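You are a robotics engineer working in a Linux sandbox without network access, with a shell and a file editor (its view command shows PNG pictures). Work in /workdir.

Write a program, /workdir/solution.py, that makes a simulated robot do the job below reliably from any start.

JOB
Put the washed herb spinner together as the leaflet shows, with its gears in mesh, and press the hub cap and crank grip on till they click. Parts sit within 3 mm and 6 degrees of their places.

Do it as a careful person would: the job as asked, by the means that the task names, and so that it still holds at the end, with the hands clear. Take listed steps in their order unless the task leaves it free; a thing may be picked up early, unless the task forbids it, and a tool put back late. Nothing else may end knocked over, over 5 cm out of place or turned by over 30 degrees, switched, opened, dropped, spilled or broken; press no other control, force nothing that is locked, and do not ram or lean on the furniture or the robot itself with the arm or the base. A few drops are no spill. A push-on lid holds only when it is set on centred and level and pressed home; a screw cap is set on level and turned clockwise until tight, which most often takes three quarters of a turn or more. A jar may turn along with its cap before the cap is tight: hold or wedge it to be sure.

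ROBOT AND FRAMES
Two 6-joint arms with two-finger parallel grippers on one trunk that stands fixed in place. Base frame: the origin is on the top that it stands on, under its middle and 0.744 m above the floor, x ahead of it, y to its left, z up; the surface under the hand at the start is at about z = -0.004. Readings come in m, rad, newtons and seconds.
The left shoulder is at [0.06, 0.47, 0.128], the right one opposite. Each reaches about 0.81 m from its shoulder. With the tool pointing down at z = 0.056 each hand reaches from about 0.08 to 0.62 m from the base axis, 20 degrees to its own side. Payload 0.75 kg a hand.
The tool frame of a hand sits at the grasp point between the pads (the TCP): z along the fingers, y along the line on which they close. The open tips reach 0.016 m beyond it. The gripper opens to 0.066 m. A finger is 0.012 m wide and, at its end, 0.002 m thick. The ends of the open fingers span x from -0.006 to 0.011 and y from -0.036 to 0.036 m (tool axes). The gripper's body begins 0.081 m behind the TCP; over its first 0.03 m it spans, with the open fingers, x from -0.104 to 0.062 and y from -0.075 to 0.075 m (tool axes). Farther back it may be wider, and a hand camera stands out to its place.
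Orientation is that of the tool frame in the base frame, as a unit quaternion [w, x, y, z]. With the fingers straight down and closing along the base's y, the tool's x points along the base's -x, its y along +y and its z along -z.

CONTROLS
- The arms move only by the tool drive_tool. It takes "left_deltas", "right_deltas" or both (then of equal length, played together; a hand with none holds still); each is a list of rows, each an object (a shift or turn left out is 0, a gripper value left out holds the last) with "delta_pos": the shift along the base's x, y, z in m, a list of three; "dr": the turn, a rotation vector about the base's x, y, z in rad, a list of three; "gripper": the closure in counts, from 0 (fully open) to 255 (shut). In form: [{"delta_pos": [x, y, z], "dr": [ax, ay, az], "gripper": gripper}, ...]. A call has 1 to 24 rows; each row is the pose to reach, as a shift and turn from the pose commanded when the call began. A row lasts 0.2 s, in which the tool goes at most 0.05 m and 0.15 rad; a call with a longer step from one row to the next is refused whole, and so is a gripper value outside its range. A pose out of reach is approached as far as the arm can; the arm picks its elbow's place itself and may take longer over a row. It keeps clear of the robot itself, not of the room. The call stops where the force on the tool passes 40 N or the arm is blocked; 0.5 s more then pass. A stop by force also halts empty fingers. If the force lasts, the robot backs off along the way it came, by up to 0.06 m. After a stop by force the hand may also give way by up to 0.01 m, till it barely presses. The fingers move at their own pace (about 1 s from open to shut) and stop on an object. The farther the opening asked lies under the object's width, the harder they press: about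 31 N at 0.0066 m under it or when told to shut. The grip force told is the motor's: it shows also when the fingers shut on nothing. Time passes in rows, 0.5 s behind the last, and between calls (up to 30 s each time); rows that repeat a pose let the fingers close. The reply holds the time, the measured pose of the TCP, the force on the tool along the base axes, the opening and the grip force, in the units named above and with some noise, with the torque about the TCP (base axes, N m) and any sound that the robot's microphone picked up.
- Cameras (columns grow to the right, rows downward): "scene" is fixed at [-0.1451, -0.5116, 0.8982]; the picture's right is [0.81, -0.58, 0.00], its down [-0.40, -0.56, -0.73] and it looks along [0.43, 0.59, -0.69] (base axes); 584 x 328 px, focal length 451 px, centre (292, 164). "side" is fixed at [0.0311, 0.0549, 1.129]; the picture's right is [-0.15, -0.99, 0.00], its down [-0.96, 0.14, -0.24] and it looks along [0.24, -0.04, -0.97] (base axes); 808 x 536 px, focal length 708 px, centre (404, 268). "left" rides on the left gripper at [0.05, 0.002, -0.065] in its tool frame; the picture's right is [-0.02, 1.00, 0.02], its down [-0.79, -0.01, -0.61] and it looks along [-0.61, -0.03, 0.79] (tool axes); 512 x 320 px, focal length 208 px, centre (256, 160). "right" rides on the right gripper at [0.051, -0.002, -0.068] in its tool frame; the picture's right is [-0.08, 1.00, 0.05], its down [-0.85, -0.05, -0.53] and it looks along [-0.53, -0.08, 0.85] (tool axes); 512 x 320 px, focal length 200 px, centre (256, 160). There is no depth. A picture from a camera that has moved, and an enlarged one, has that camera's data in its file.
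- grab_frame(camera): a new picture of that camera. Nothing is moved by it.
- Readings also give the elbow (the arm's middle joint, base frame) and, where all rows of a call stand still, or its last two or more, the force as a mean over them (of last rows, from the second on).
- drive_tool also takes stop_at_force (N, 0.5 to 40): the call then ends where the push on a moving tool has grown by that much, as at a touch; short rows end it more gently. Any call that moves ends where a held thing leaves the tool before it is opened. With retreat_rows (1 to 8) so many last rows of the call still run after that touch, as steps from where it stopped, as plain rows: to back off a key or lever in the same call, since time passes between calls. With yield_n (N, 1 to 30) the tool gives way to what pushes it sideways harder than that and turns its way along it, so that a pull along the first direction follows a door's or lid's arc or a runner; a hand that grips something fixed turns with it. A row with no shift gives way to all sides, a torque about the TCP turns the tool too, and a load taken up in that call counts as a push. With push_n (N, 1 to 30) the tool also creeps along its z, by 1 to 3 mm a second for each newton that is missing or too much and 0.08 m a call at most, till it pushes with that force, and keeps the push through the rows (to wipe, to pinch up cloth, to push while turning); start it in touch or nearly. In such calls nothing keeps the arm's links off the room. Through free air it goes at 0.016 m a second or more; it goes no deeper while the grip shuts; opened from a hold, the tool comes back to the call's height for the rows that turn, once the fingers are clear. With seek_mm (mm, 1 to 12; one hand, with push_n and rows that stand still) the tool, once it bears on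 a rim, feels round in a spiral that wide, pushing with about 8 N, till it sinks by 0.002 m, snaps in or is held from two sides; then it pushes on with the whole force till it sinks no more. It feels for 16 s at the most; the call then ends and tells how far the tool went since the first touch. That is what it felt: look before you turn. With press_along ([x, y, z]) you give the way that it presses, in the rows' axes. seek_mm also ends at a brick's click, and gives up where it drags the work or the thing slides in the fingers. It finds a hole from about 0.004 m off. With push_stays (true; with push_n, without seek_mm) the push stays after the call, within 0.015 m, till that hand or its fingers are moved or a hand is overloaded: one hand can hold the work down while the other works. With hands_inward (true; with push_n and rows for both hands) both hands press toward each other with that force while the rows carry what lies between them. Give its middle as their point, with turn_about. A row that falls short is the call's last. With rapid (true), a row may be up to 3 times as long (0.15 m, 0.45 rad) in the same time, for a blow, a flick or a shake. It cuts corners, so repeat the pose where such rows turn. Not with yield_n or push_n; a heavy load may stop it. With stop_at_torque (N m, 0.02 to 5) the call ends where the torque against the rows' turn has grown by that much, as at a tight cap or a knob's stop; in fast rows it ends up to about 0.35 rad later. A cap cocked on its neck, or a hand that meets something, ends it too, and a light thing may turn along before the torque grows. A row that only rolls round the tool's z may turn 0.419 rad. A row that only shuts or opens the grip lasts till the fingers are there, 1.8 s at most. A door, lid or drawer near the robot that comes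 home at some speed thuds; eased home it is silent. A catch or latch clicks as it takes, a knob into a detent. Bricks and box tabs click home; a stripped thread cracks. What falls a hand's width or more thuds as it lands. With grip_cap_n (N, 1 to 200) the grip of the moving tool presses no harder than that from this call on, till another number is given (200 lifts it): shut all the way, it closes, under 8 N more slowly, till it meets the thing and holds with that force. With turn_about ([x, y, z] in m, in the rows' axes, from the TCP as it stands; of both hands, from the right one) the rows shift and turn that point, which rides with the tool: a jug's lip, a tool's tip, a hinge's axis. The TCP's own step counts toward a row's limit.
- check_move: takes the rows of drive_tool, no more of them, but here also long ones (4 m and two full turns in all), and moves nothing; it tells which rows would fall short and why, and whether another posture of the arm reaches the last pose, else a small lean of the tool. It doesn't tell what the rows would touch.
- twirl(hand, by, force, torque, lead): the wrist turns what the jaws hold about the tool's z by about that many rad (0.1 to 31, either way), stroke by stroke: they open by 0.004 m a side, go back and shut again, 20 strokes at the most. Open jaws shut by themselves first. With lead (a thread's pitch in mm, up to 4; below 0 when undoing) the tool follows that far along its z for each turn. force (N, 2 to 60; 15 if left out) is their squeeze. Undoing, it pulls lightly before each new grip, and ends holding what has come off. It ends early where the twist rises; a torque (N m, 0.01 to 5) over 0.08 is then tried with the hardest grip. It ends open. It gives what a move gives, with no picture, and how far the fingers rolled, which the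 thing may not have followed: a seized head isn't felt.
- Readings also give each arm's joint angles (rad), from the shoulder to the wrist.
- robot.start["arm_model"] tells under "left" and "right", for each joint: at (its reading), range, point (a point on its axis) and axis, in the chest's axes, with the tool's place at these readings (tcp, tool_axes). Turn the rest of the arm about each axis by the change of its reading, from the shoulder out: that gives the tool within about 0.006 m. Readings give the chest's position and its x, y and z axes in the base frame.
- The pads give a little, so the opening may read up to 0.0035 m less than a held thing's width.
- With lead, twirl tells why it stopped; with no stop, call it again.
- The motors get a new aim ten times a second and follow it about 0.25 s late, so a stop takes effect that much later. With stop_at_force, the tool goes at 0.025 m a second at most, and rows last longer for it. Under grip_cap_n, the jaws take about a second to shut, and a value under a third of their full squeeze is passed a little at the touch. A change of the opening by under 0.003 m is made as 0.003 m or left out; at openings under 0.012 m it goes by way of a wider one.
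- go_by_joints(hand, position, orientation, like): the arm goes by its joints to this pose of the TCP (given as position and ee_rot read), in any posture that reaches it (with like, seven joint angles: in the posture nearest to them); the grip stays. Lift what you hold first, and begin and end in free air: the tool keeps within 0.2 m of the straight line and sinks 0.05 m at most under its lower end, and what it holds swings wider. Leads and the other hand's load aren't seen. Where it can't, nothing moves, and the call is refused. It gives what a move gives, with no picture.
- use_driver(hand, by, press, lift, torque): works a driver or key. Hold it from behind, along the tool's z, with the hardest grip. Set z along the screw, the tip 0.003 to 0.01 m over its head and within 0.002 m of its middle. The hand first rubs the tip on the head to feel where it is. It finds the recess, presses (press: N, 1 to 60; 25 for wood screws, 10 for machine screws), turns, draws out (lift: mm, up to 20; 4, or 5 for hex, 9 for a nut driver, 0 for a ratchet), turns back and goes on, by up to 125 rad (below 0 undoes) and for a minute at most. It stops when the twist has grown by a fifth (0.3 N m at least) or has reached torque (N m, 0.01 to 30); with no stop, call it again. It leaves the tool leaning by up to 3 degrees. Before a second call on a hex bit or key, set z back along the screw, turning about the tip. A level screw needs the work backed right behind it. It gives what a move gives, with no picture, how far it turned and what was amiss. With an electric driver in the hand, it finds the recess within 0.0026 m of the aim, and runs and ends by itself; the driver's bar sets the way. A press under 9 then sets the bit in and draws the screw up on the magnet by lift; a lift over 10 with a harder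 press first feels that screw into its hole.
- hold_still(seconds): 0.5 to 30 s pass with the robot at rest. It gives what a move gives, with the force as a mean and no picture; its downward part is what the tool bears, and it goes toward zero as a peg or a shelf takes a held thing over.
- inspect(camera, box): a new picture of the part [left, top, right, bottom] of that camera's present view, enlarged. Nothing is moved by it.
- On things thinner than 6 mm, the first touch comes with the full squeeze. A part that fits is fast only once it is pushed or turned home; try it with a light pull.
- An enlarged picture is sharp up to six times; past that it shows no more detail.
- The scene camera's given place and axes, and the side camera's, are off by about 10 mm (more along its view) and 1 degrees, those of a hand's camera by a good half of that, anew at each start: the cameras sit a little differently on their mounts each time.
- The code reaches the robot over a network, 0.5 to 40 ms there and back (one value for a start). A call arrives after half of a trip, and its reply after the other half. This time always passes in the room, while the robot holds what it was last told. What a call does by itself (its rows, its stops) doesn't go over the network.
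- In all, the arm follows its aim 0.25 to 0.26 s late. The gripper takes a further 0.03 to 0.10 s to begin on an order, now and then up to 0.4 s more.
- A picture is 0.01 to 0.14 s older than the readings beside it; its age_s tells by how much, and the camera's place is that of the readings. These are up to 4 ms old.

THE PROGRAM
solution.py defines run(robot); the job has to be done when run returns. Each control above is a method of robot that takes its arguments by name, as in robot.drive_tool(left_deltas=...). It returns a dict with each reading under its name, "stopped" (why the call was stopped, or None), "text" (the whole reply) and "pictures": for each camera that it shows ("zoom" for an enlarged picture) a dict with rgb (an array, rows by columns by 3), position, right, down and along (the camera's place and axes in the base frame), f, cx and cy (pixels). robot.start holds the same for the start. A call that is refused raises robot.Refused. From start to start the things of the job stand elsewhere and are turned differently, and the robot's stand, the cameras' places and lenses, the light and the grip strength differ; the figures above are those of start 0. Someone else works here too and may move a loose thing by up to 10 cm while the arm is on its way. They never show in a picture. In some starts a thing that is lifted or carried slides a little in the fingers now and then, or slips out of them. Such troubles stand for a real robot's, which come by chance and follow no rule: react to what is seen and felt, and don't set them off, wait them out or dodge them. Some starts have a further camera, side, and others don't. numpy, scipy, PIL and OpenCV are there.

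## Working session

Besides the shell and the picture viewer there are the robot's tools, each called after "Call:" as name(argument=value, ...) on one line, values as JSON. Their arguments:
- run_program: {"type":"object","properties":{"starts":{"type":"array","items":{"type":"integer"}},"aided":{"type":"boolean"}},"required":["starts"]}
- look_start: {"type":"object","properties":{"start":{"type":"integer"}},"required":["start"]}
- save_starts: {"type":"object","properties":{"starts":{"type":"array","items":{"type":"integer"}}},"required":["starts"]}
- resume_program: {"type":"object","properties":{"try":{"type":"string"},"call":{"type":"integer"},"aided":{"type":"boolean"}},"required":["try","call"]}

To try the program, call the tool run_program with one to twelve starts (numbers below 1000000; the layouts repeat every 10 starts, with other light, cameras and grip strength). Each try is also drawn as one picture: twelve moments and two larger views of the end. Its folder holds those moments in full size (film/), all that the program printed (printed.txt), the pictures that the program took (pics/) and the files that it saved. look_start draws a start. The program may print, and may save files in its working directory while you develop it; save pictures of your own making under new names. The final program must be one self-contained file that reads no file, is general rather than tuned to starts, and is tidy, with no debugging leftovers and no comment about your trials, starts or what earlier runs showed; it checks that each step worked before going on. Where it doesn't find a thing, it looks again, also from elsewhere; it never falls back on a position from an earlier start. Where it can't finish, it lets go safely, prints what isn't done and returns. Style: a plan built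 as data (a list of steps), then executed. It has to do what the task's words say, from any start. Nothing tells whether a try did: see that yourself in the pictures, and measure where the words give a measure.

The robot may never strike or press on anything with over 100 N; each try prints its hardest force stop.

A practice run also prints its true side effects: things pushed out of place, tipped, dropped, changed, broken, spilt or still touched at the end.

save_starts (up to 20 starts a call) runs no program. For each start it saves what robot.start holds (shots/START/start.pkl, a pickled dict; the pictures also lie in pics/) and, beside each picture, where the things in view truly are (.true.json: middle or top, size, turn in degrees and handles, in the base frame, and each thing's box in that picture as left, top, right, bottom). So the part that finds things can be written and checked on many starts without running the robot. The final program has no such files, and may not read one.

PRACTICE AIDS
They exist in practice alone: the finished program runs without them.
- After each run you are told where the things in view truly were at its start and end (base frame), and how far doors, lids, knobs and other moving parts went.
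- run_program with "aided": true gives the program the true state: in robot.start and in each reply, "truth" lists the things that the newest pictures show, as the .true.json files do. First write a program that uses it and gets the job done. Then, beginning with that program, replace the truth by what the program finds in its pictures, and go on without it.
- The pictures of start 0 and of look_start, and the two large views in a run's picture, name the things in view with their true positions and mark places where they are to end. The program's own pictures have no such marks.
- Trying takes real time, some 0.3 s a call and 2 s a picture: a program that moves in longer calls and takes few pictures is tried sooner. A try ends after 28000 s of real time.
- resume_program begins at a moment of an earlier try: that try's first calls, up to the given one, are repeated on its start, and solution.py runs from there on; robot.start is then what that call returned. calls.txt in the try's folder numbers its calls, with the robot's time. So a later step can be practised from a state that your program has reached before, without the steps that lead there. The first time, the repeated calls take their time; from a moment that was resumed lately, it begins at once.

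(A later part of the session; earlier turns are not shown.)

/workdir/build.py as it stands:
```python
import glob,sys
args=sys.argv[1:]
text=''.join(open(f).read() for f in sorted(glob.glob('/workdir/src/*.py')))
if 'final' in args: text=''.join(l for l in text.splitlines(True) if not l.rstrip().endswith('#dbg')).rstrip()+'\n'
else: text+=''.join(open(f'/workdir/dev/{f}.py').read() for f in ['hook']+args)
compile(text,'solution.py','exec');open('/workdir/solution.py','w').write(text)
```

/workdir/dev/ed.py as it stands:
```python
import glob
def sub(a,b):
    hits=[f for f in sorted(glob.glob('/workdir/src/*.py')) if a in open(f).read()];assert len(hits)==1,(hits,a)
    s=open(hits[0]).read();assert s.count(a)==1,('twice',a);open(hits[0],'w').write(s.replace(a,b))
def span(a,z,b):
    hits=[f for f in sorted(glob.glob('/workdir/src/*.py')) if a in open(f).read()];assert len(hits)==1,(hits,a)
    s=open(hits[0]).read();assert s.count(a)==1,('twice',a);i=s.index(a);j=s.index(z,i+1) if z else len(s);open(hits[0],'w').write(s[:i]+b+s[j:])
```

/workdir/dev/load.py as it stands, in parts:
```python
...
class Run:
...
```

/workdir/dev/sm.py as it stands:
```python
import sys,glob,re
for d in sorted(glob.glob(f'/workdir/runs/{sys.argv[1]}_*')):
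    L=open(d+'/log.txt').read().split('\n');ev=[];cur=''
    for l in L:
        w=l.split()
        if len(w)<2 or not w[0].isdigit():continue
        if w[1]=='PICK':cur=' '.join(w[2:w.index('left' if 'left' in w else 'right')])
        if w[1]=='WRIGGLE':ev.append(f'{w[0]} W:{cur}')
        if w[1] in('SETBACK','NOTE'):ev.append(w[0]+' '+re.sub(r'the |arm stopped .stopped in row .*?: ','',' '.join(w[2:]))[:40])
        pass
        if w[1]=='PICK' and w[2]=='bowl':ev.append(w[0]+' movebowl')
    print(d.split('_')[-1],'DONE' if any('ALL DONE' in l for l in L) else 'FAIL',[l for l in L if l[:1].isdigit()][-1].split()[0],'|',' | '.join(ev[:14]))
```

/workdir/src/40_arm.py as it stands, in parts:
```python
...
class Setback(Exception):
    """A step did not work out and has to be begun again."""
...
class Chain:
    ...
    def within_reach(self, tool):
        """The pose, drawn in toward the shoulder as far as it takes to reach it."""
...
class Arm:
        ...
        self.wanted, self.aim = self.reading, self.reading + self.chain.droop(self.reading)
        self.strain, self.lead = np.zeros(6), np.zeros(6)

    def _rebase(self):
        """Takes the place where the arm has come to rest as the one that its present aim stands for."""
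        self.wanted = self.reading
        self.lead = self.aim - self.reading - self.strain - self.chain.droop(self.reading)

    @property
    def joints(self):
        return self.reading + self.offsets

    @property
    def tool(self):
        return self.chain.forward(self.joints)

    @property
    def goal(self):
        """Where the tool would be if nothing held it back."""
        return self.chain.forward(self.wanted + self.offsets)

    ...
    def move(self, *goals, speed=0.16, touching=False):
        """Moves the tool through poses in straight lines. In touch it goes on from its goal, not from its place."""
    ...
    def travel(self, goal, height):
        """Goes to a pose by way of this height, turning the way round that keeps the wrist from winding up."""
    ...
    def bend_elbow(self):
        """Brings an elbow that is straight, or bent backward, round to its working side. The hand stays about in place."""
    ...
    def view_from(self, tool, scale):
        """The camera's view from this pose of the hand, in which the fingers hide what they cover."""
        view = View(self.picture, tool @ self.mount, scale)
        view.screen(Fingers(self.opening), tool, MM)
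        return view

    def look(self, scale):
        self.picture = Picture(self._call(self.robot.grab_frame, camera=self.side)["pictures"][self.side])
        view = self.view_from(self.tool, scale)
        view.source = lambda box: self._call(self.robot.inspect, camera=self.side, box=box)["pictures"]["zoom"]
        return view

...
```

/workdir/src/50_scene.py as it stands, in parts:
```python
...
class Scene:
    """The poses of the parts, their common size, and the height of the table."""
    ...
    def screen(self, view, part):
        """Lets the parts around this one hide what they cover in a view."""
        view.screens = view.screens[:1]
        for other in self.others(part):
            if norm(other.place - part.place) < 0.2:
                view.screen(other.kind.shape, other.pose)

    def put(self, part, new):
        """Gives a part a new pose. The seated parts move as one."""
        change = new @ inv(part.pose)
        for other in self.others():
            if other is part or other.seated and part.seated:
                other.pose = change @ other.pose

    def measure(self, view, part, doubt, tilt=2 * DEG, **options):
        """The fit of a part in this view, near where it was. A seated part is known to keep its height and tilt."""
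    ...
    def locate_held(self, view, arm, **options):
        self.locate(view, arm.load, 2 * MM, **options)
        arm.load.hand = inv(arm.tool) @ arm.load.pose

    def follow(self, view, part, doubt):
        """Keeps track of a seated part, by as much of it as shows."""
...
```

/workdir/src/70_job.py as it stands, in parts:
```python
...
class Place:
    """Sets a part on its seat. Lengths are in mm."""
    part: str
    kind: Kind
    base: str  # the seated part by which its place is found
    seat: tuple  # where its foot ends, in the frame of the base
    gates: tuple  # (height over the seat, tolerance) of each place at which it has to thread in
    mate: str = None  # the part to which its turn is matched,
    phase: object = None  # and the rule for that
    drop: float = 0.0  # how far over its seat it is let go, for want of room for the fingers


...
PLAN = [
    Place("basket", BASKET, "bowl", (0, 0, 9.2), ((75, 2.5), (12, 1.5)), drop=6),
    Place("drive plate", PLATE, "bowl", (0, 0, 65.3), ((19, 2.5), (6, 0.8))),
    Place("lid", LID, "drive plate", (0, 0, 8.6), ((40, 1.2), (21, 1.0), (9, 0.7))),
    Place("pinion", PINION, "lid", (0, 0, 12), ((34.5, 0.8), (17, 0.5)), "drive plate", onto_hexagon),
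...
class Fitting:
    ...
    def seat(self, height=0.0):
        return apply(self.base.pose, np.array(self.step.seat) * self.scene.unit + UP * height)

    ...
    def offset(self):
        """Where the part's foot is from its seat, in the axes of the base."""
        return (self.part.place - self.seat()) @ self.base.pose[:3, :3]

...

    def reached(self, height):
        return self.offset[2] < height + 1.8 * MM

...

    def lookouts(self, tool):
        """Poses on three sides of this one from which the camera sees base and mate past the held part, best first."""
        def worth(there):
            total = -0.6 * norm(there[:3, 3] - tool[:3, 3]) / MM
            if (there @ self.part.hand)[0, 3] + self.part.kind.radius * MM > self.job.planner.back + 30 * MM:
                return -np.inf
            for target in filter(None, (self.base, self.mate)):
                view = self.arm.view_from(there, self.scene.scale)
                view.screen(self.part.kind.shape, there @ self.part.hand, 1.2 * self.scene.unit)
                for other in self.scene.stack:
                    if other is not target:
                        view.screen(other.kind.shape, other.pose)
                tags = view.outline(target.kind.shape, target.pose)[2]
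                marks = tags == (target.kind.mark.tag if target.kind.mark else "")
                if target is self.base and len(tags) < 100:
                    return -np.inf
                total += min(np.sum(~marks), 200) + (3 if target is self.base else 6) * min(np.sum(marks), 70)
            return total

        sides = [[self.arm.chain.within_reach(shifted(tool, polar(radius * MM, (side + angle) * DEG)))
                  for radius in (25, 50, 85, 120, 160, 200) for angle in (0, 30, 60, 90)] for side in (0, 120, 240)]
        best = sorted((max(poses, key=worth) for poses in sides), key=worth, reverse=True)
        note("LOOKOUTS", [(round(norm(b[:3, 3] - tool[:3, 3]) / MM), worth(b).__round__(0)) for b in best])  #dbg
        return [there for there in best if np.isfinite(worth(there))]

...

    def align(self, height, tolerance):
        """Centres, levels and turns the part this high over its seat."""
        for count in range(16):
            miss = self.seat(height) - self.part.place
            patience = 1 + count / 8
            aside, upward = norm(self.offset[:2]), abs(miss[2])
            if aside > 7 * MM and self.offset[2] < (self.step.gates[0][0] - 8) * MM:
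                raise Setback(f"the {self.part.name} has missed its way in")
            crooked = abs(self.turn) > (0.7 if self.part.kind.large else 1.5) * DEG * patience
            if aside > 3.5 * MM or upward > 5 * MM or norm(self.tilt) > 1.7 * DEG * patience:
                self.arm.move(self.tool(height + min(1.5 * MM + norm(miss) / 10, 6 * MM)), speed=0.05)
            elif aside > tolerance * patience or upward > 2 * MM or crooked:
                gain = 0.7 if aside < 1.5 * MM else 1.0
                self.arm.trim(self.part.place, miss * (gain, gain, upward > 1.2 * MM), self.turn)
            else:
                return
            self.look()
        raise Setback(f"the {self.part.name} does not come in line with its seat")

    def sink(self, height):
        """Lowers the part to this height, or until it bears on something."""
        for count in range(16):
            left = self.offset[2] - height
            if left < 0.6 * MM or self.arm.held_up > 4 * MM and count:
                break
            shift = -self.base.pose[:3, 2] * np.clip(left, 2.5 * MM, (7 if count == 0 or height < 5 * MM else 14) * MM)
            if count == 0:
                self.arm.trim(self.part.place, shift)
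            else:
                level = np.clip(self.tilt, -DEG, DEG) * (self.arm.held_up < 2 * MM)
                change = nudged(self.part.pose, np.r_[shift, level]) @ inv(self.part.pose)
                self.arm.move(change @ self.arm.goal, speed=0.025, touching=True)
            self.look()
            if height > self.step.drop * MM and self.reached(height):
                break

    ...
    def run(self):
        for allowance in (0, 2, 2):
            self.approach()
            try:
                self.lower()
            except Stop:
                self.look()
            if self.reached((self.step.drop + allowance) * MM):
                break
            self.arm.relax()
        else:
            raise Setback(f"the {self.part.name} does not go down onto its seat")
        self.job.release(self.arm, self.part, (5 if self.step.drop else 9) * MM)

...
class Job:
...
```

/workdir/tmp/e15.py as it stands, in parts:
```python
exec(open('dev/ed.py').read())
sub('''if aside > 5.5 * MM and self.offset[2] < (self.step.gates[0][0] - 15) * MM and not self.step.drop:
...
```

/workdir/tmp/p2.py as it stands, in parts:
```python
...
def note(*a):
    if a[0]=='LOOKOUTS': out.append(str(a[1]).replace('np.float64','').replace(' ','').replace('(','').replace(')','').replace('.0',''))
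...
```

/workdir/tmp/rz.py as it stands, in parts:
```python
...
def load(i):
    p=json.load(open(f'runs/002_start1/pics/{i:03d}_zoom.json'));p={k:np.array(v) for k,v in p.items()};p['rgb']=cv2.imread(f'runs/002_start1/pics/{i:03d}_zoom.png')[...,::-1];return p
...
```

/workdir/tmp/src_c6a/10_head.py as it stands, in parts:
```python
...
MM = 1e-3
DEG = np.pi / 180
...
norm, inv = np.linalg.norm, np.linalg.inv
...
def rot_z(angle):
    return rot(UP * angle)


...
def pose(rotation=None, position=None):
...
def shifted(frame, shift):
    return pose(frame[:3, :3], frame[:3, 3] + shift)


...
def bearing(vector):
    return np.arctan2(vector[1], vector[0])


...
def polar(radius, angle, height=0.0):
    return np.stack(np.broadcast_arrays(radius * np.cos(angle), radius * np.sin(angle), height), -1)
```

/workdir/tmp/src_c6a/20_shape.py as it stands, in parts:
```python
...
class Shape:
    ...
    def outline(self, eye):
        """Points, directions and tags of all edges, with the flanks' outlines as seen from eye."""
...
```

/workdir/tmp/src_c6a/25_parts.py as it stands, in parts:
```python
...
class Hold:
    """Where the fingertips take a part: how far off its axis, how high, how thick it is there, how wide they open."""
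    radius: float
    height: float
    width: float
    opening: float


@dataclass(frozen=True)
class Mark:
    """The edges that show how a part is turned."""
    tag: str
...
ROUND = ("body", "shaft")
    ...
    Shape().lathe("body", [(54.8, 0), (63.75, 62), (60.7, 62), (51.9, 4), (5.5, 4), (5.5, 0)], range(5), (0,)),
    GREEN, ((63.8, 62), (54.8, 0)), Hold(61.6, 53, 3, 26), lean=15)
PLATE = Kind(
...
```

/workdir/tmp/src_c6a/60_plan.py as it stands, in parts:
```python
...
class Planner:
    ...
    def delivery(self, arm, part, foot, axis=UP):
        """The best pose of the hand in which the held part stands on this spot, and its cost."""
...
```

View /workdir/tmp/a.png

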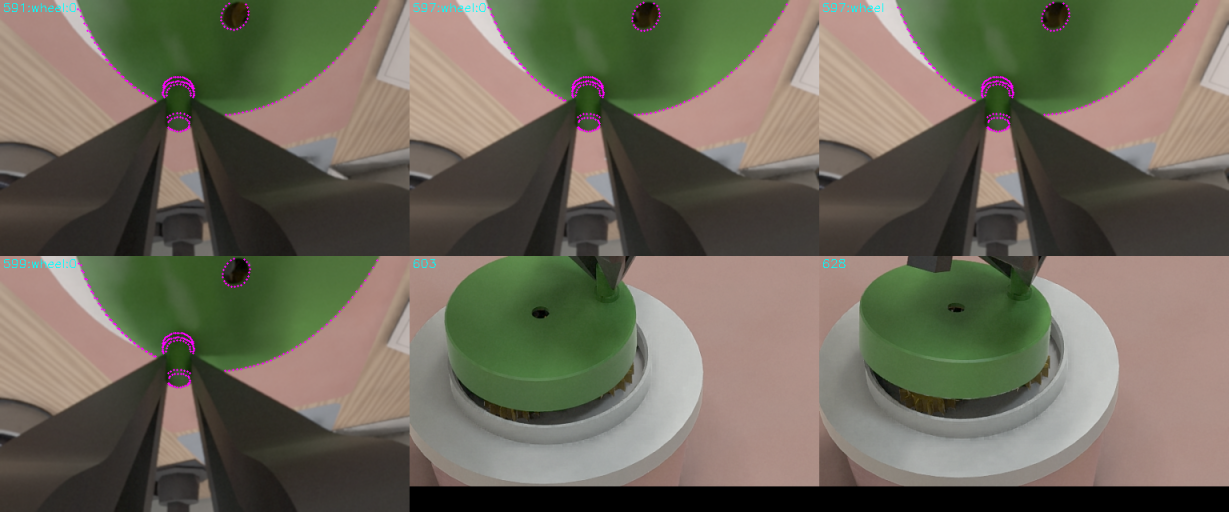

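```bash
cd /workdir && python - <<'E'
exec(open('dev/ed.py').read())
span('''    def lookouts(self, tool):''','''    def align(self''','''    def lookouts(self, tool, turns):
        """Poses on three sides of this one from which the camera sees the base past the held part, best first.

        With turns, those are preferred that also show how base and mate are turned.
        """
        def worth(there):
            total = -0.6 * norm(there[:3, 3] - tool[:3, 3]) / MM
            if (there @ self.part.hand)[0, 3] + self.part.kind.radius * MM > self.job.planner.back + 30 * MM:
                return -np.inf
            for target in filter(None, (self.base, turns and self.mate)):
                view = self.arm.view_from(there, self.scene.scale)
                view.screen(self.part.kind.shape, there @ self.part.hand, 1.2 * self.scene.unit)
                for other in self.scene.stack:
                    if other is not target:
                        view.screen(other.kind.shape, other.pose)
                tags = view.outline(target.kind.shape, target.pose)[2]
                marks = np.sum(~np.isin(tags, ROUND))
                if target is self.base and len(tags) < (100 if turns else 70):
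                    return -np.inf
                total += min(len(tags) - marks, 200) * (1 if turns else 0.25)
                total += min(marks, 70) * (3 if target is self.base else 6) * turns
            return total

        sides = [[self.arm.chain.within_reach(shifted(tool, polar(radius * MM, (side + angle) * DEG)))
                  for radius in (25, 50, 85, 120, 160, 200) for angle in (0, 30, 60, 90)] for side in (0, 120, 240)]
        best = sorted((max(poses, key=worth) for poses in sides), key=worth, reverse=True)
        note("LOOKOUTS", [(round(norm(b[:3, 3] - tool[:3, 3]) / MM), float(worth(b)).__round__(0)) for b in best])  #dbg
        return [there for there in best if np.isfinite(worth(there))]

    def sight(self, lookout):
        """Measures base and mate from a lookout. Tells whether they were seen, with the turns that matter."""
        self.job.travel(self.arm, lookout, self.part)
        view, former = self.arm.look(self.scene.scale), self.base.pose
        self.scene.locate_held(view, self.arm)
        fit = self.scene.follow(view, self.base, 15 * MM)
        seen = fit.sure and (fit.marked or not any(self.step.seat[:2]))
        note(" PEEK", self.offset / MM, seen)  #dbg
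        if seen and self.mate is not None:
            fit = self.scene.measure(view, self.mate, 2 * MM, tilt=0.1 * DEG, depth=0.1 * MM, turned=True)
            seen = fit.marked and fit.score > Scene.SURE_SCORE
            self.mate.pose = fit.pose if seen else self.mate.pose
        # Far from the seat the arm's own errors are other ones, so a small shift that is seen from there is no real one.
        if self.far and norm((self.base.place - former[:3, 3])[:2]) < 8 * MM:
            self.scene.put(self.base, former @ pose(rot_z(self.base.yaw - bearing(former[:3, 0]))))
        return seen

    def approach(self):
        """Brings the part over its seat, by way of a place from which that can be seen, if there is one."""
        height = self.scene.stack_top - self.seat()[2] + 20 * MM
        tool, cost = self.job.planner.delivery(self.arm, self.part, self.seat(height))
        if np.isinf(cost):
            raise Setback(f"the seat of the {self.part.name} is out of reach")
        lookouts = self.lookouts(tool, turns=True)
        if not lookouts:
            self.sight(tool)
        elif not any(self.sight(lookout) for lookout in lookouts):
            raise Setback(f"the seat of the {self.part.name} can't be made out")
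        if self.far and self.mate is not None and self.part.kind.large:
            for lookout in self.lookouts(self.tool(height), turns=False)[:1]:
                self.arm.move(lookout, speed=0.08)
                self.look()
        self.arm.move(self.tool(height), self.tool((self.step.gates[0][0] + 13) * MM), speed=0.08)
        self.look()

''')
sub('''    def reached(self, height):''','''    @property
    def far(self):
        return norm(self.offset[:2]) > 70 * MM

    def reached(self, height):''')
sub('''            if height > self.step.drop * MM and self.reached(height):''','''            if height > 0 and self.reached(height):''')
sub('''((40, 1.2), (21, 1.0), (9, 0.7))),''','''((40, 1.2), (21, 1.0), (9, 0.7)), drop=1.2),''')
sub('''((75, 2.5), (12, 1.5)), drop=6),''','''((75, 2.5), (12, 1.5)), drop=5.5),''')
sub('''(5 if self.step.drop else 9) * MM)''','''self.part.kind.hold.gap * MM)''')
sub('''    drop: float = 0.0  # how far over its seat it is let go, for want of room for the fingers''','''    drop: float = 0.0  # how far over its seat it may be let go''')
sub('''    opening: float


@dataclass(frozen=True)
class Mark:''','''    opening: float
    gap: float = 9  # by how much they open to let go of it on its seat


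@dataclass(frozen=True)
class Mark:''')
sub('Hold(61.6, 53, 3, 26)','Hold(61.6, 53, 3, 26, 5)')
E
python - <<'E'
import glob,os
for d in sorted(glob.glob('/workdir/runs/026*')):
    L=open(d+'/log.txt').read().split('\n')
    print(d[-7:],[float(l.split('[')[1].split(']')[0].split()[2]) for l in L if 'ERR basket' in l][-4:], [' '.join(l.split()[2:]) for l in L if 'CHECK basket' in l])
E
python build.py
```

```text
start70 [12.48, 14.2, 7.62, 5.37] ['basket [0.71 0.08 0.01] tilt [0.07 0.23]']
start77 [31.06, 16.05, 11.55, 5.55] ['basket [0.47 0.25 0.16] tilt [-0.06 -0.02]']
start78 [14.9, 8.09, 6.94, 5.85] ['basket [0.44 0.24 0.08] tilt [0.12 0.01]']
start79 [24.54, 14.63, 8.59, 6.17] ['basket [0.41 0.43 0.01] tilt [0.06 0.02]']
start80 [13.93, 15.09, 7.67, 4.3] ['basket [0.32 0.45 0.09] tilt [-0.06 0.02]']
start81 [] []
start82 [26.28, 13.33, 6.83, 5.3] ['basket [-0.43 -0.5 0.17] tilt [-0.06 -0.01]']
start83 [25.63, 15.19, 8.63, 5.96] ['basket [0.5 0.38 0.03] tilt [-0. 0.16]']
start84 [12.7, 12.46, 7.06, 5.44] ['basket [ 0.2 0.41 -0.06] tilt [0.04 0.04]']
start85 [13.33, 13.46, 9.79, 4.41] ['basket [ 0.08 0.39 -0.43] tilt [-0.01 0.01]']
```

Call:
run_program(starts=[81,82,86,87,88,89,90,91,92,93], aided=true)

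```text
start 81: the program ran to its end; ended at 679 s after 952 calls; force stops 0; side effects: none; picture: runs/027_start81/film.png
truly, at the start (base frame, m): spinner bowl middle [0.424, 0.183, 0.036], turned -88.0 degrees; spinner basket middle [0.486, 0.329, 0.026], turned -93.0 degrees; drive plate middle [0.259, 0.361, 0.023], turned -89.0 degrees; spinner lid middle [0.442, -0.026, 0.009], turned -67.0 degrees; pinion gear middle [0.239, 0.217, 0.005], turned -39.0 degrees; idler gear middle [0.301, 0.171, 0.005], turned -76.0 degrees; idler gear middle [0.378, -0.138, 0.005], turned -70.0 degrees; idler gear middle [0.328, -0.107, 0.005], turned -89.0 degrees; crank wheel middle [0.292, 0.002, 0.017], turned -125.0 degrees; hub cap middle [0.2, 0.08, 0.003], turned 124.0 degrees; crank grip middle [0.421, 0.446, 0.009], turned 71.0 degrees; filter housing middle [0.347, -0.214, 0.059], turned 82.0 degrees; filter housing middle [0.22, -0.261, 0.059], turned 47.0 degrees; filter housing middle [0.476, -0.217, 0.059], turned 61.0 degrees; orange lolly stick middle [0.308, 0.632, 0.044], turned -87.0 degrees; purple lolly stick middle [0.233, 0.628, 0.044], turned -87.0 degrees
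truly, at the end (base frame, m): spinner bowl middle [0.424, 0.183, 0.036], turned -88.0 degrees; spinner basket middle [0.424, 0.183, 0.035], turned -102.0 degrees; drive plate middle [0.425, 0.183, 0.086], turned -104.0 degrees; spinner lid middle [0.425, 0.183, 0.081], turned -27.0 degrees; pinion gear middle [0.425, 0.183, 0.089], turned 8.0 degrees; idler gear middle [0.448, 0.172, 0.089], turned -79.0 degrees; idler gear middle [0.403, 0.169, 0.089], turned 139.0 degrees; idler gear middle [0.424, 0.21, 0.089], turned -31.0 degrees; crank wheel middle [0.425, 0.184, 0.101], turned -139.0 degrees; hub cap middle [0.425, 0.183, 0.111], turned 166.0 degrees; crank grip middle [0.398, 0.161, 0.12], turned -64.0 degrees; seal ring middle [0.233, -0.462, 0.011], turned -109.0 degrees; carbon cartridge middle [0.285, -0.332, 0.042], turned -43.0 degrees; purple lolly stick middle [0.233, 0.628, 0.044], turned -87.0 degrees; orange lolly stick middle [0.308, 0.632, 0.044], turned -87.0 degrees; seal ring middle [0.204, -0.547, 0.011], turned -109.0 degrees

start 82: the program ran to its end; ended at 691 s after 972 calls; force stops 0; side effects: none; picture: runs/027_start82/film.png
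truly, at the start (base frame, m): spinner bowl middle [0.449, 0.158, 0.039], turned -63.0 degrees; spinner basket middle [0.477, 0.379, 0.029], turned -102.0 degrees; drive plate middle [0.315, 0.378, 0.026], turned -80.0 degrees; spinner lid middle [0.483, -0.02, 0.012], turned -83.0 degrees; pinion gear middle [0.245, 0.234, 0.008], turned -87.0 degrees; idler gear middle [0.307, 0.491, 0.008], turned -116.0 degrees; idler gear middle [0.318, 0.15, 0.008], turned -108.0 degrees; idler gear middle [0.304, 0.071, 0.008], turned -82.0 degrees; crank wheel middle [0.289, -0.04, 0.02], turned -61.0 degrees; hub cap middle [0.424, -0.161, 0.006], turned 73.0 degrees; crank grip middle [0.294, -0.113, 0.013], turned 60.0 degrees; filter housing middle [0.367, -0.208, 0.06], turned 66.0 degrees; filter housing middle [0.293, -0.251, 0.06], turned 112.0 degrees; filter housing middle [0.515, -0.24, 0.06], turned 31.0 degrees; orange lolly stick middle [0.328, 0.637, 0.047], turned -82.0 degrees; resin cartridge middle [0.352, -0.33, 0.045], turned -121.0 degrees
truly, at the end (base frame, m): spinner bowl middle [0.452, 0.156, 0.039], turned -63.0 degrees; spinner basket middle [0.452, 0.156, 0.038], turned -96.0 degrees; drive plate middle [0.452, 0.155, 0.089], turned -92.0 degrees; spinner lid middle [0.452, 0.156, 0.084], turned -126.0 degrees; pinion gear middle [0.452, 0.155, 0.092], turned 32.0 degrees; idler gear middle [0.477, 0.153, 0.092], turned -14.0 degrees; idler gear middle [0.436, 0.135, 0.092], turned -160.0 degrees; idler gear middle [0.441, 0.179, 0.092], turned -62.0 degrees; crank wheel middle [0.452, 0.155, 0.104], turned 68.0 degrees; hub cap middle [0.452, 0.155, 0.113], turned -98.0 degrees; crank grip middle [0.465, 0.187, 0.122], turned 84.0 degrees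; carbon cartridge middle [0.294, -0.372, 0.045], turned -99.0 degrees; purple lolly stick middle [0.254, 0.627, 0.047], turned -82.0 degrees; seal ring middle [0.196, -0.455, 0.015], turned -71.0 degrees; seal ring middle [0.227, -0.542, 0.015], turned -71.0 degrees; orange lolly stick middle [0.328, 0.637, 0.047], turned -82.0 degrees

start 86: the program ran to its end; ended at 689 s after 976 calls; force stops 0; side effects: none; picture: runs/027_start86/film.png
truly, at the start (base frame, m): spinner bowl middle [0.395, 0.217, 0.033], turned -121.0 degrees; spinner basket middle [0.486, 0.408, 0.024], turned -106.0 degrees; drive plate middle [0.283, 0.409, 0.02], turned -60.0 degrees; spinner lid middle [0.467, -0.039, 0.007], turned -98.0 degrees; pinion gear middle [0.32, -0.101, 0.003], turned -63.0 degrees; idler gear middle [0.384, -0.114, 0.003], turned -85.0 degrees; idler gear middle [0.269, 0.179, 0.003], turned -81.0 degrees; idler gear middle [0.206, 0.142, 0.003], turned -75.0 degrees; crank wheel middle [0.282, 0.014, 0.015], turned -74.0 degrees; hub cap middle [0.272, 0.27, 0.001], turned 118.0 degrees; crank grip middle [0.385, 0.543, 0.007], turned 80.0 degrees; filter base middle [0.403, -0.508, 0.018], turned -73.0 degrees; resin cartridge middle [0.343, -0.325, 0.04], turned -124.0 degrees; sediment cartridge middle [0.504, -0.342, 0.04], turned -136.0 degrees; filter housing middle [0.474, -0.271, 0.057], turned 91.0 degrees; seal ring middle [0.233, -0.424, 0.01], turned -90.0 degrees
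truly, at the end (base frame, m): spinner bowl middle [0.373, 0.127, 0.033], turned -123.0 degrees; spinner basket middle [0.373, 0.127, 0.032], turned -138.0 degrees; drive plate middle [0.374, 0.126, 0.082], turned -89.0 degrees; spinner lid middle [0.373, 0.127, 0.078], turned -96.0 degrees; pinion gear middle [0.373, 0.127, 0.085], turned 151.0 degrees; idler gear middle [0.397, 0.137, 0.085], turned 113.0 degrees; idler gear middle [0.37, 0.101, 0.085], turned -101.0 degrees; idler gear middle [0.353, 0.142, 0.085], turned -54.0 degrees; crank wheel middle [0.373, 0.127, 0.097], turned -150.0 degrees; hub cap middle [0.374, 0.126, 0.107], turned 119.0 degrees; crank grip middle [0.343, 0.109, 0.115], turned -55.0 degrees; seal ring middle [0.233, -0.424, 0.01], turned -90.0 degrees; purple lolly stick middle [0.28, 0.632, 0.042], turned -71.0 degrees; seal ring middle [0.233, -0.521, 0.01], turned -90.0 degrees; carbon cartridge middle [0.245, -0.316, 0.04], turned -88.0 degrees; resin cartridge middle [0.343, -0.325, 0.04], turned -124.0 degrees

start 87: the program ran to its end; ended at 554 s after 820 calls; force stops 0; side effects: none; picture: runs/027_start87/film.png
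truly, at the start (base frame, m): spinner bowl middle [0.382, 0.192, 0.036], turned -80.0 degrees; spinner basket middle [0.239, 0.383, 0.026], turned -87.0 degrees; drive plate middle [0.495, 0.407, 0.022], turned -88.0 degrees; spinner lid middle [0.472, 0.044, 0.008], turned -88.0 degrees; pinion gear middle [0.248, 0.141, 0.003], turned -71.0 degrees; idler gear middle [0.294, 0.513, 0.003], turned -101.0 degrees; idler gear middle [0.342, -0.112, 0.003], turned -91.0 degrees; idler gear middle [0.184, 0.207, 0.003], turned -105.0 degrees; crank wheel middle [0.312, 0.018, 0.016], turned -105.0 degrees; hub cap middle [0.182, -0.022, 0.001], turned 118.0 degrees; crank grip middle [0.204, 0.277, 0.008], turned 57.0 degrees; resin cartridge middle [0.335, -0.353, 0.04], turned -115.0 degrees; filter base middle [0.443, -0.534, 0.017], turned -115.0 degrees; sediment cartridge middle [0.448, -0.334, 0.04], turned -108.0 degrees; filter housing middle [0.416, -0.257, 0.055], turned 113.0 degrees; seal ring middle [0.231, -0.489, 0.009], turned -83.0 degrees
truly, at the end (base frame, m): spinner bowl middle [0.381, 0.191, 0.036], turned -80.0 degrees; spinner basket middle [0.382, 0.192, 0.035], turned -83.0 degrees; drive plate middle [0.383, 0.191, 0.089], turned -118.0 degrees; spinner lid middle [0.382, 0.191, 0.084], turned 153.0 degrees; pinion gear middle [0.382, 0.191, 0.091], turned -117.0 degrees; idler gear middle [0.405, 0.207, 0.091], turned -135.0 degrees; idler gear middle [0.384, 0.164, 0.091], turned 104.0 degrees; idler gear middle [0.358, 0.204, 0.091], turned -87.0 degrees; crank wheel middle [0.383, 0.192, 0.105], turned -139.0 degrees; hub cap middle [0.383, 0.191, 0.115], turned 74.0 degrees; crank grip middle [0.355, 0.167, 0.124], turned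 61.0 degrees; resin cartridge middle [0.335, -0.353, 0.04], turned -115.0 degrees; seal ring middle [0.231, -0.489, 0.009], turned -83.0 degrees; seal rest middle [0.231, -0.489, 0.0], turned -83.0 degrees; seal ring middle [0.22, -0.398, 0.009], turned -83.0 degrees; carbon cartridge middle [0.265, -0.314, 0.04], turned -87.0 degrees

start 88: the program ran to its end; ended at 663 s after 988 calls; force stops 0; side effects: none; picture: runs/027_start88/film.png
truly, at the start (base frame, m): spinner bowl middle [0.396, 0.136, 0.038], turned -78.0 degrees; spinner basket middle [0.299, 0.34, 0.028], turned -100.0 degrees; drive plate middle [0.486, 0.364, 0.024], turned -76.0 degrees; spinner lid middle [0.449, -0.062, 0.01], turned -78.0 degrees; pinion gear middle [0.254, 0.116, 0.005], turned -113.0 degrees; idler gear middle [0.196, 0.15, 0.005], turned -93.0 degrees; idler gear middle [0.266, 0.163, 0.005], turned -96.0 degrees; idler gear middle [0.373, 0.448, 0.005], turned -74.0 degrees; crank wheel middle [0.266, -0.055, 0.018], turned -93.0 degrees; hub cap middle [0.282, -0.143, 0.003], turned 83.0 degrees; crank grip middle [0.309, -0.205, 0.01], turned 56.0 degrees; filter housing middle [0.356, -0.247, 0.058], turned 40.0 degrees; filter housing middle [0.26, -0.287, 0.058], turned 116.0 degrees; filter housing middle [0.451, -0.306, 0.058], turned 102.0 degrees; green lolly stick middle [0.425, 0.606, 0.044], turned -89.0 degrees; orange lolly stick middle [0.35, 0.604, 0.044], turned -89.0 degrees
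truly, at the end (base frame, m): spinner bowl middle [0.396, 0.136, 0.038], turned -78.0 degrees; spinner basket middle [0.396, 0.137, 0.037], turned -114.0 degrees; drive plate middle [0.396, 0.136, 0.09], turned -107.0 degrees; spinner lid middle [0.397, 0.136, 0.085], turned -61.0 degrees; pinion gear middle [0.397, 0.136, 0.093], turned -167.0 degrees; idler gear middle [0.41, 0.112, 0.093], turned -70.0 degrees; idler gear middle [0.369, 0.136, 0.093], turned -118.0 degrees; idler gear middle [0.41, 0.159, 0.093], turned -119.0 degrees; crank wheel middle [0.396, 0.136, 0.106], turned -141.0 degrees; hub cap middle [0.396, 0.136, 0.116], turned 106.0 degrees; crank grip middle [0.367, 0.113, 0.125], turned -107.0 degrees; purple lolly stick middle [0.275, 0.602, 0.044], turned -89.0 degrees; carbon cartridge middle [0.265, -0.386, 0.042], turned -111.0 degrees; orange lolly stick middle [0.35, 0.604, 0.044], turned -89.0 degrees; resin cartridge middle [0.359, -0.371, 0.042], turned -108.0 degrees; filter housing middle [0.26, -0.287, 0.058], turned 116.0 degrees

start 89: the program ran to its end; ended at 633 s after 947 calls; force stops 0; side effects: none; picture: runs/027_start89/film.png
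truly, at the start (base frame, m): spinner bowl middle [0.38, 0.208, 0.034], turned -101.0 degrees; spinner basket middle [0.279, 0.39, 0.025], turned -108.0 degrees; drive plate middle [0.471, 0.399, 0.021], turned -90.0 degrees; spinner lid middle [0.458, 0.006, 0.008], turned -87.0 degrees; pinion gear middle [0.253, 0.084, 0.004], turned -62.0 degrees; idler gear middle [0.409, -0.142, 0.004], turned -124.0 degrees; idler gear middle [0.226, 0.156, 0.004], turned -93.0 degrees; idler gear middle [0.305, 0.505, 0.004], turned -68.0 degrees; crank wheel middle [0.305, -0.021, 0.016], turned -60.0 degrees; hub cap middle [0.162, 0.23, 0.002], turned 72.0 degrees; crank grip middle [0.332, -0.162, 0.009], turned 95.0 degrees; filter housing middle [0.249, -0.27, 0.061], turned 99.0 degrees; filter housing middle [0.397, -0.255, 0.061], turned 96.0 degrees; green lolly stick middle [0.445, 0.614, 0.043], turned -104.0 degrees; herb spinner leaflet middle [0.679, 0.214, 0.132], turned -91.0 degrees; orange lolly stick middle [0.372, 0.632, 0.043], turned -104.0 degrees
truly, at the end (base frame, m): spinner bowl middle [0.379, 0.206, 0.034], turned -101.0 degrees; spinner basket middle [0.379, 0.206, 0.033], turned -121.0 degrees; drive plate middle [0.38, 0.206, 0.083], turned -120.0 degrees; spinner lid middle [0.38, 0.205, 0.078], turned -55.0 degrees; pinion gear middle [0.38, 0.206, 0.085], turned -52.0 degrees; idler gear middle [0.391, 0.228, 0.085], turned 84.0 degrees; idler gear middle [0.354, 0.203, 0.085], turned -83.0 degrees; idler gear middle [0.394, 0.185, 0.085], turned -130.0 degrees; crank wheel middle [0.38, 0.206, 0.097], turned 13.0 degrees; hub cap middle [0.38, 0.206, 0.106], turned 103.0 degrees; crank grip middle [0.414, 0.213, 0.115], turned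 -58.0 degrees; carbon cartridge middle [0.296, -0.388, 0.041], turned -45.0 degrees; purple lolly stick middle [0.299, 0.651, 0.043], turned -104.0 degrees; resin cartridge middle [0.321, -0.318, 0.041], turned -72.0 degrees; orange lolly stick middle [0.372, 0.632, 0.043], turned -104.0 degrees; seal ring middle [0.21, -0.559, 0.01], turned -84.0 degrees

start 90: the program ran to its end; ended at 560 s after 919 calls; force stops 0; side effects: none; picture: runs/027_start90/film.png
truly, at the start (base frame, m): spinner bowl middle [0.38, 0.183, 0.036], turned -63.0 degrees; spinner basket middle [0.268, 0.36, 0.026], turned -121.0 degrees; drive plate middle [0.453, 0.37, 0.023], turned -97.0 degrees; spinner lid middle [0.459, -0.045, 0.009], turned -102.0 degrees; pinion gear middle [0.518, 0.448, 0.005], turned -72.0 degrees; idler gear middle [0.269, -0.138, 0.005], turned -94.0 degrees; idler gear middle [0.26, 0.169, 0.005], turned -111.0 degrees; idler gear middle [0.256, 0.121, 0.005], turned -63.0 degrees; crank wheel middle [0.322, -0.016, 0.017], turned -99.0 degrees; hub cap middle [0.225, 0.013, 0.003], turned 87.0 degrees; crank grip middle [0.173, 0.218, 0.009], turned 78.0 degrees; sediment cartridge middle [0.452, -0.395, 0.042], turned -106.0 degrees; resin cartridge middle [0.34, -0.371, 0.042], turned -116.0 degrees; filter base middle [0.369, -0.571, 0.019], turned -107.0 degrees; filter housing middle [0.486, -0.293, 0.056], turned 103.0 degrees; seal ring middle [0.226, -0.458, 0.012], turned -92.0 degrees
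truly, at the end (base frame, m): spinner bowl middle [0.38, 0.183, 0.036], turned -63.0 degrees; spinner basket middle [0.38, 0.183, 0.035], turned -116.0 degrees; drive plate middle [0.381, 0.183, 0.086], turned -128.0 degrees; spinner lid middle [0.381, 0.182, 0.081], turned -90.0 degrees; pinion gear middle [0.381, 0.182, 0.088], turned -127.0 degrees; idler gear middle [0.358, 0.195, 0.088], turned -35.0 degrees; idler gear middle [0.403, 0.196, 0.088], turned -180.0 degrees; idler gear middle [0.381, 0.156, 0.088], turned -129.0 degrees; crank wheel middle [0.381, 0.183, 0.1], turned -112.0 degrees; hub cap middle [0.381, 0.183, 0.11], turned 118.0 degrees; crank grip middle [0.368, 0.151, 0.119], turned 92.0 degrees; resin cartridge middle [0.34, -0.371, 0.042], turned -116.0 degrees; purple lolly stick middle [0.29, 0.614, 0.044], turned -92.0 degrees; carbon cartridge middle [0.209, -0.366, 0.042], turned -140.0 degrees; seal ring middle [0.226, -0.458, 0.012], turned -92.0 degrees; orange lolly stick middle [0.365, 0.612, 0.044], turned -92.0 degrees

start 91: the program ran to its end; ended at 652 s after 949 calls; force stops 0; side effects: none; picture: runs/027_start91/film.png
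truly, at the start (base frame, m): spinner bowl middle [0.424, 0.183, 0.036], turned -88.0 degrees; spinner basket middle [0.486, 0.329, 0.026], turned -93.0 degrees; drive plate middle [0.259, 0.361, 0.023], turned -89.0 degrees; spinner lid middle [0.442, -0.026, 0.009], turned -67.0 degrees; pinion gear middle [0.239, 0.217, 0.005], turned -39.0 degrees; idler gear middle [0.301, 0.171, 0.005], turned -76.0 degrees; idler gear middle [0.378, -0.137, 0.005], turned -70.0 degrees; idler gear middle [0.328, -0.107, 0.005], turned -89.0 degrees; crank wheel middle [0.292, 0.002, 0.017], turned -125.0 degrees; hub cap middle [0.2, 0.08, 0.003], turned 124.0 degrees; crank grip middle [0.421, 0.446, 0.009], turned 71.0 degrees; filter base middle [0.387, -0.556, 0.02], turned -89.0 degrees; resin cartridge middle [0.375, -0.335, 0.042], turned -136.0 degrees; sediment cartridge middle [0.494, -0.339, 0.042], turned -140.0 degrees; carbon cartridge middle [0.286, -0.332, 0.042], turned -43.0 degrees; seal ring middle [0.234, -0.462, 0.011], turned -109.0 degrees
truly, at the end (base frame, m): spinner bowl middle [0.425, 0.186, 0.036], turned -89.0 degrees; spinner basket middle [0.425, 0.186, 0.035], turned -98.0 degrees; drive plate middle [0.425, 0.186, 0.086], turned -98.0 degrees; spinner lid middle [0.425, 0.186, 0.081], turned -38.0 degrees; pinion gear middle [0.425, 0.186, 0.089], turned -30.0 degrees; idler gear middle [0.445, 0.17, 0.089], turned -140.0 degrees; idler gear middle [0.401, 0.177, 0.089], turned 126.0 degrees; idler gear middle [0.429, 0.212, 0.089], turned -43.0 degrees; crank wheel middle [0.424, 0.186, 0.101], turned -144.0 degrees; hub cap middle [0.425, 0.186, 0.111], turned 170.0 degrees; crank grip middle [0.396, 0.165, 0.12], turned -65.0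 degrees; seal ring middle [0.234, -0.462, 0.011], turned -109.0 degrees; carbon cartridge middle [0.286, -0.332, 0.042], turned -43.0 degrees; orange lolly stick middle [0.308, 0.632, 0.044], turned -87.0 degrees; purple lolly stick middle [0.233, 0.628, 0.044], turned -87.0 degrees; seal ring middle [0.205, -0.547, 0.011], turned -109.0 degrees

start 92: the program ran to its end; ended at 676 s after 915 calls; force stops 0; side effects: none; picture: runs/027_start92/film.png
truly, at the start (base frame, m): spinner bowl middle [0.449, 0.158, 0.039], turned -63.0 degrees; spinner basket middle [0.477, 0.379, 0.029], turned -102.0 degrees; drive plate middle [0.315, 0.378, 0.026], turned -80.0 degrees; spinner lid middle [0.483, -0.02, 0.012], turned -83.0 degrees; pinion gear middle [0.245, 0.234, 0.008], turned -87.0 degrees; idler gear middle [0.307, 0.491, 0.008], turned -116.0 degrees; idler gear middle [0.318, 0.15, 0.008], turned -108.0 degrees; idler gear middle [0.304, 0.071, 0.008], turned -82.0 degrees; crank wheel middle [0.289, -0.04, 0.02], turned -61.0 degrees; hub cap middle [0.424, -0.161, 0.006], turned 73.0 degrees; crank grip middle [0.294, -0.113, 0.013], turned 60.0 degrees; filter housing middle [0.367, -0.208, 0.06], turned 66.0 degrees; filter housing middle [0.293, -0.251, 0.06], turned 112.0 degrees; filter housing middle [0.515, -0.24, 0.06], turned 31.0 degrees; resin cartridge middle [0.352, -0.33, 0.045], turned -121.0 degrees; carbon cartridge middle [0.294, -0.372, 0.045], turned -99.0 degrees
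truly, at the end (base frame, m): spinner bowl middle [0.448, 0.158, 0.039], turned -62.0 degrees; spinner basket middle [0.448, 0.157, 0.038], turned -165.0 degrees; drive plate middle [0.448, 0.157, 0.089], turned -97.0 degrees; spinner lid middle [0.448, 0.158, 0.084], turned -110.0 degrees; pinion gear middle [0.448, 0.157, 0.092], turned -103.0 degrees; idler gear middle [0.474, 0.162, 0.092], turned 73.0 degrees; idler gear middle [0.439, 0.134, 0.092], turned -22.0 degrees; idler gear middle [0.431, 0.178, 0.092], turned -69.0 degrees; crank wheel middle [0.448, 0.157, 0.104], turned 76.0 degrees; hub cap middle [0.448, 0.157, 0.113], turned -110.0 degrees; crank grip middle [0.457, 0.191, 0.122], turned 107.0 degrees; carbon cartridge middle [0.294, -0.372, 0.045], turned -99.0 degrees; seal ring middle [0.196, -0.455, 0.015], turned -71.0 degrees; seal ring middle [0.227, -0.542, 0.015], turned -71.0 degrees; resin cartridge middle [0.352, -0.33, 0.045], turned -121.0 degrees; orange lolly stick middle [0.328, 0.637, 0.047], turned -82.0 degrees

start 93: the program ran to its end; ended at 561 s after 856 calls; force stops 0; side effects: none; picture: runs/027_start93/film.png
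truly, at the start (base frame, m): spinner bowl middle [0.367, 0.237, 0.038], turned -86.0 degrees; spinner basket middle [0.438, 0.434, 0.029], turned -74.0 degrees; drive plate middle [0.286, 0.413, 0.026], turned -70.0 degrees; spinner lid middle [0.455, 0.041, 0.012], turned -91.0 degrees; pinion gear middle [0.365, -0.064, 0.008], turned -120.0 degrees; idler gear middle [0.206, 0.243, 0.008], turned -44.0 degrees; idler gear middle [0.261, 0.194, 0.008], turned -91.0 degrees; idler gear middle [0.348, 0.533, 0.008], turned -116.0 degrees; crank wheel middle [0.318, 0.027, 0.02], turned -77.0 degrees; hub cap middle [0.218, -0.023, 0.006], turned 99.0 degrees; crank grip middle [0.214, 0.147, 0.013], turned 138.0 degrees; seal ring middle [0.301, -0.459, 0.015], turned -90.0 degrees; carbon cartridge middle [0.345, -0.331, 0.045], turned -83.0 degrees; filter base middle [0.483, -0.537, 0.022], turned -107.0 degrees; seal ring middle [0.3, -0.558, 0.015], turned -90.0 degrees; seal rest middle [0.3, -0.558, 0.006], turned -90.0 degrees
truly, at the end (base frame, m): spinner bowl middle [0.367, 0.236, 0.038], turned -86.0 degrees; spinner basket middle [0.367, 0.236, 0.038], turned -99.0 degrees; drive plate middle [0.368, 0.235, 0.088], turned -85.0 degrees; spinner lid middle [0.368, 0.235, 0.083], turned -152.0 degrees; pinion gear middle [0.368, 0.235, 0.09], turned 96.0 degrees; idler gear middle [0.345, 0.222, 0.09], turned -11.0 degrees; idler gear middle [0.368, 0.261, 0.09], turned -110.0 degrees; idler gear middle [0.389, 0.222, 0.09], turned -134.0 degrees; crank wheel middle [0.368, 0.235, 0.103], turned -118.0 degrees; hub cap middle [0.368, 0.235, 0.112], turned 54.0 degrees; crank grip middle [0.352, 0.204, 0.121], turned 154.0 degrees; seal ring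 middle [0.301, -0.459, 0.015], turned -90.0 degrees; purple lolly stick middle [0.27, 0.632, 0.047], turned -70.0 degrees; seal ring middle [0.3, -0.558, 0.015], turned -90.0 degrees; carbon cartridge middle [0.345, -0.331, 0.045], turned -83.0 degrees; seal rest middle [0.3, -0.558, 0.006], turned -90.0 degrees
```

```bash
cd /workdir; python dev/sm.py 027
```

```text
start81 DONE 952 | 8 right arm was blocked; commanded pose is | 464 W:idler 1 | 898 W:crank grip
start82 DONE 972 | 297 W:lid | 505 W:idler 2 | 672 hub cap is not where it should be | 792 W:hub cap | 929 W:crank grip
start86 DONE 976 | 20 bowl is not where it should be | 203 left held thing left tool; commanded pos
start87 DONE 820 | 439 W:idler 1
start88 DONE 988 | 122 left held thing left tool; commanded pos | 821 W:hub cap
start89 DONE 947 | 677 W:crank wheel | 822 crank grip is not where it should be
start90 DONE 919 | 
start91 DONE 949 | 172 W:basket | 248 lid is not where it should be | 411 W:pinion | 897 W:crank grip
start92 DONE 915 | 110 basket is not where it should be | 575 W:idler 3 | 633 W:crank wheel | 734 W:hub cap | 864 W:crank grip
start93 DONE 856 | 
```

```bash
cd /workdir; cp -r src tmp/src_027; python - <<'E'
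exec(open('/workdir/dev/load.py').read())
r=Run('027_start81')
for a in r.arm:
    if a['side']=='right' and a['n']<22: print(a['n'],'q',a['q'],'aim',a['aim'],np.array(a['F']))
E
head -12 runs/027_start81/calls.txt | tr '\n' ';'; grep -m2 'TEXT stopped' runs/027_start81/log.txt | cut -c1-400
```

```text
2 q [1.13 0.94 0.03 0.   2.21 1.11] aim [1.13 0.59 0.63 0.   1.92 1.11] [1.  1.7 1.6]
3 q [1.13 0.94 0.03 0.   2.21 1.11] aim [1.13 0.91 0.02 0.   2.21 1.11] [-0.1  0.6  2.7]
4 q [1.13 0.94 0.03 0.   2.21 1.11] aim [1.13 0.91 0.02 0.   2.21 1.11] [1.  1.  2.6]
8 q [ 1.02  0.9   0.04 -0.01  2.21  1.02] aim [-0.   -0.47  1.85  0.    1.72 -0.  ] [4.  5.7 4.1]
11 q [ 1.02  0.47  0.81 -0.    1.9   1.01] aim [ 1.02  0.44  0.8  -0.    1.9   1.01] [-1.8 -4.  -4. ]
12 q [ 1.02  0.47  0.81 -0.    1.9   1.01] aim [ 1.02  0.44  0.8  -0.    1.9   1.01] [-0.8 -2.5 -3.5]
13 q [ 1.02  0.47  0.81 -0.    1.9   1.01] aim [ 1.02  0.44  0.8  -0.    1.9   1.01] [-0.9 -1.7 -4.6]
17 q [ 0.01 -0.46  1.87 -0.01  1.72  0.01] aim [-0.   -0.47  1.87  0.    1.72 -0.  ] [3.6 1.6 3.2]
18 q [ 0.01 -0.47  1.87 -0.01  1.72  0.01] aim [ 0.01 -0.48  1.85 -0.01  1.72  0.01] [ 0.6 -1.2 -3.4]
19 q [ 0.01 -0.47  1.87 -0.01  1.72  0.01] aim [ 0.01 -0.48  1.85 -0.01  1.72  0.01] [ 0.2 -0.1 -4.5]
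20 q [ 0.01 -0.47  1.87 -0.01  1.72  0.01] aim [ 0.01 -0.48  1.85 -0.01  1.72  0.01] [-0.1 -0.5 -3.1]
1 1.4 s go_by_joints;2 2.4 s drive_tool;3 3.4 s drive_tool;4 4.3 s drive_tool;5 5.3 s drive_tool;6 6.2 s drive_tool;7 7.2 s drive_tool;8 11.6 s drive_tool;9 11.7 s inspect;10 13.3 s go_by_joints;11 14.2 s drive_tool;12 15.2 s drive_tool;8    TEXT stopped in row 17 (right hand): the arm was blocked; the commanded pose is now the measured one stops so far: 1 | stopped in row 17 (right hand): the arm was blocked; the commanded pose is now the measured one
```

```bash
cd /workdir && cat > dev/elbow.py <<'E'
def _jr(self):
    a=self.helper
    for i in range(3):
        a.bend_elbow();note(a.reading,a.reply['stopped'],[l for l in a.reply['text'].split('\n') if not l.startswith(('left','chest'))])
Job.run=_jr
E
python build.py elbow
```

```text
(no output)
```

Call:
run_program(starts=[81], aided=true)

```text
start 81: the program ran to its end; ended at 3 s after 3 calls; force stops 0; side effects: none; picture: runs/028_start81/film.png
truly, at the start (base frame, m): spinner bowl middle [0.424, 0.183, 0.036], turned -88.0 degrees; spinner basket middle [0.486, 0.329, 0.026], turned -93.0 degrees; drive plate middle [0.259, 0.361, 0.023], turned -89.0 degrees; spinner lid middle [0.442, -0.026, 0.009], turned -67.0 degrees; pinion gear middle [0.239, 0.217, 0.005], turned -39.0 degrees; idler gear middle [0.301, 0.171, 0.005], turned -76.0 degrees; idler gear middle [0.378, -0.138, 0.005], turned -70.0 degrees; idler gear middle [0.328, -0.107, 0.005], turned -89.0 degrees; crank wheel middle [0.292, 0.002, 0.017], turned -125.0 degrees; hub cap middle [0.2, 0.08, 0.003], turned 124.0 degrees; crank grip middle [0.421, 0.446, 0.009], turned 71.0 degrees; filter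 housing middle [0.347, -0.214, 0.059], turned 82.0 degrees; filter housing middle [0.22, -0.261, 0.059], turned 47.0 degrees; filter housing middle [0.476, -0.217, 0.059], turned 61.0 degrees; orange lolly stick middle [0.308, 0.632, 0.044], turned -87.0 degrees; purple lolly stick middle [0.233, 0.628, 0.044], turned -87.0 degrees
truly, at the end (base frame, m): spinner bowl middle [0.424, 0.183, 0.036], turned -88.0 degrees; spinner basket middle [0.486, 0.329, 0.026], turned -93.0 degrees; drive plate middle [0.259, 0.361, 0.023], turned -89.0 degrees; spinner lid middle [0.442, -0.026, 0.009], turned -67.0 degrees; pinion gear middle [0.239, 0.217, 0.005], turned -39.0 degrees; idler gear middle [0.301, 0.171, 0.005], turned -76.0 degrees; idler gear middle [0.378, -0.138, 0.005], turned -70.0 degrees; idler gear middle [0.328, -0.107, 0.005], turned -89.0 degrees; crank wheel middle [0.292, 0.002, 0.017], turned -125.0 degrees; hub cap middle [0.2, 0.08, 0.003], turned 124.0 degrees; crank grip middle [0.421, 0.446, 0.009], turned 71.0 degrees; filter housing middle [0.347, -0.214, 0.059], turned 82.0 degrees; filter housing middle [0.22, -0.261, 0.059], turned 47.0 degrees; filter housing middle [0.476, -0.217, 0.059], turned 61.0 degrees; orange lolly stick middle [0.308, 0.632, 0.044], turned -87.0 degrees; purple lolly stick middle [0.233, 0.628, 0.044], turned -87.0 degrees
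```

```bash
cd /workdir && cut -c1-500 runs/028_start81/log.txt
```

```text
1 [1.13 0.94 0.02 0.   2.21 1.11] None ['t: 1.4', 'right_position: [0.2824, -0.0031, 0.2273]', 'right_ee_rot: [-0.008, -0.006, 1.0, -0.016]', 'right_wrist_force: [-0.5, -0.3, 2.5]', 'right_wrist_torque: [0.07, -0.04, -0.02]', 'right_grip_width: 0.066', 'right_grip_force: 0.1', 'right_joint angles: [1.126, 0.942, 0.0, 0.023, 0.003, 2.211, 1.114]', 'right_elbow: [0.1801, -0.2191, 0.2559]']
2 [1.12 0.94 0.02 0.   2.21 1.11] None ['t: 2.2', 'right_position: [0.2825, -0.0032, 0.2273]', 'right_ee_rot: [-0.008, -0.006, 1.0, -0.016]', 'right_wrist_force: [-2.5, -5.8, -8.9]', 'right_wrist_torque: [0.08, -0.07, 0.0]', 'right_grip_width: 0.066', 'right_grip_force: 0.0', 'right_joint angles: [1.124, 0.942, 0.0, 0.023, 0.003, 2.211, 1.114]', 'right_elbow: [0.18, -0.2199, 0.2561]']
3 [1.12 0.94 0.02 0.   2.21 1.11] None ['t: 3.0', 'right_position: [0.2825, -0.0032, 0.2273]', 'right_ee_rot: [-0.008, -0.006, 1.0, -0.016]', 'right_wrist_force: [-3.7, -6.9, -7.8]', 'right_wrist_torque: [0.06, -0.05, 0.0]', 'right_grip_width: 0.066', 'right_grip_force: 0.1', 'right_joint angles: [1.124, 0.942, 0.0, 0.023, 0.003, 2.211, 1.114]', 'right_elbow: [0.18, -0.2199, 0.2561]']
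```

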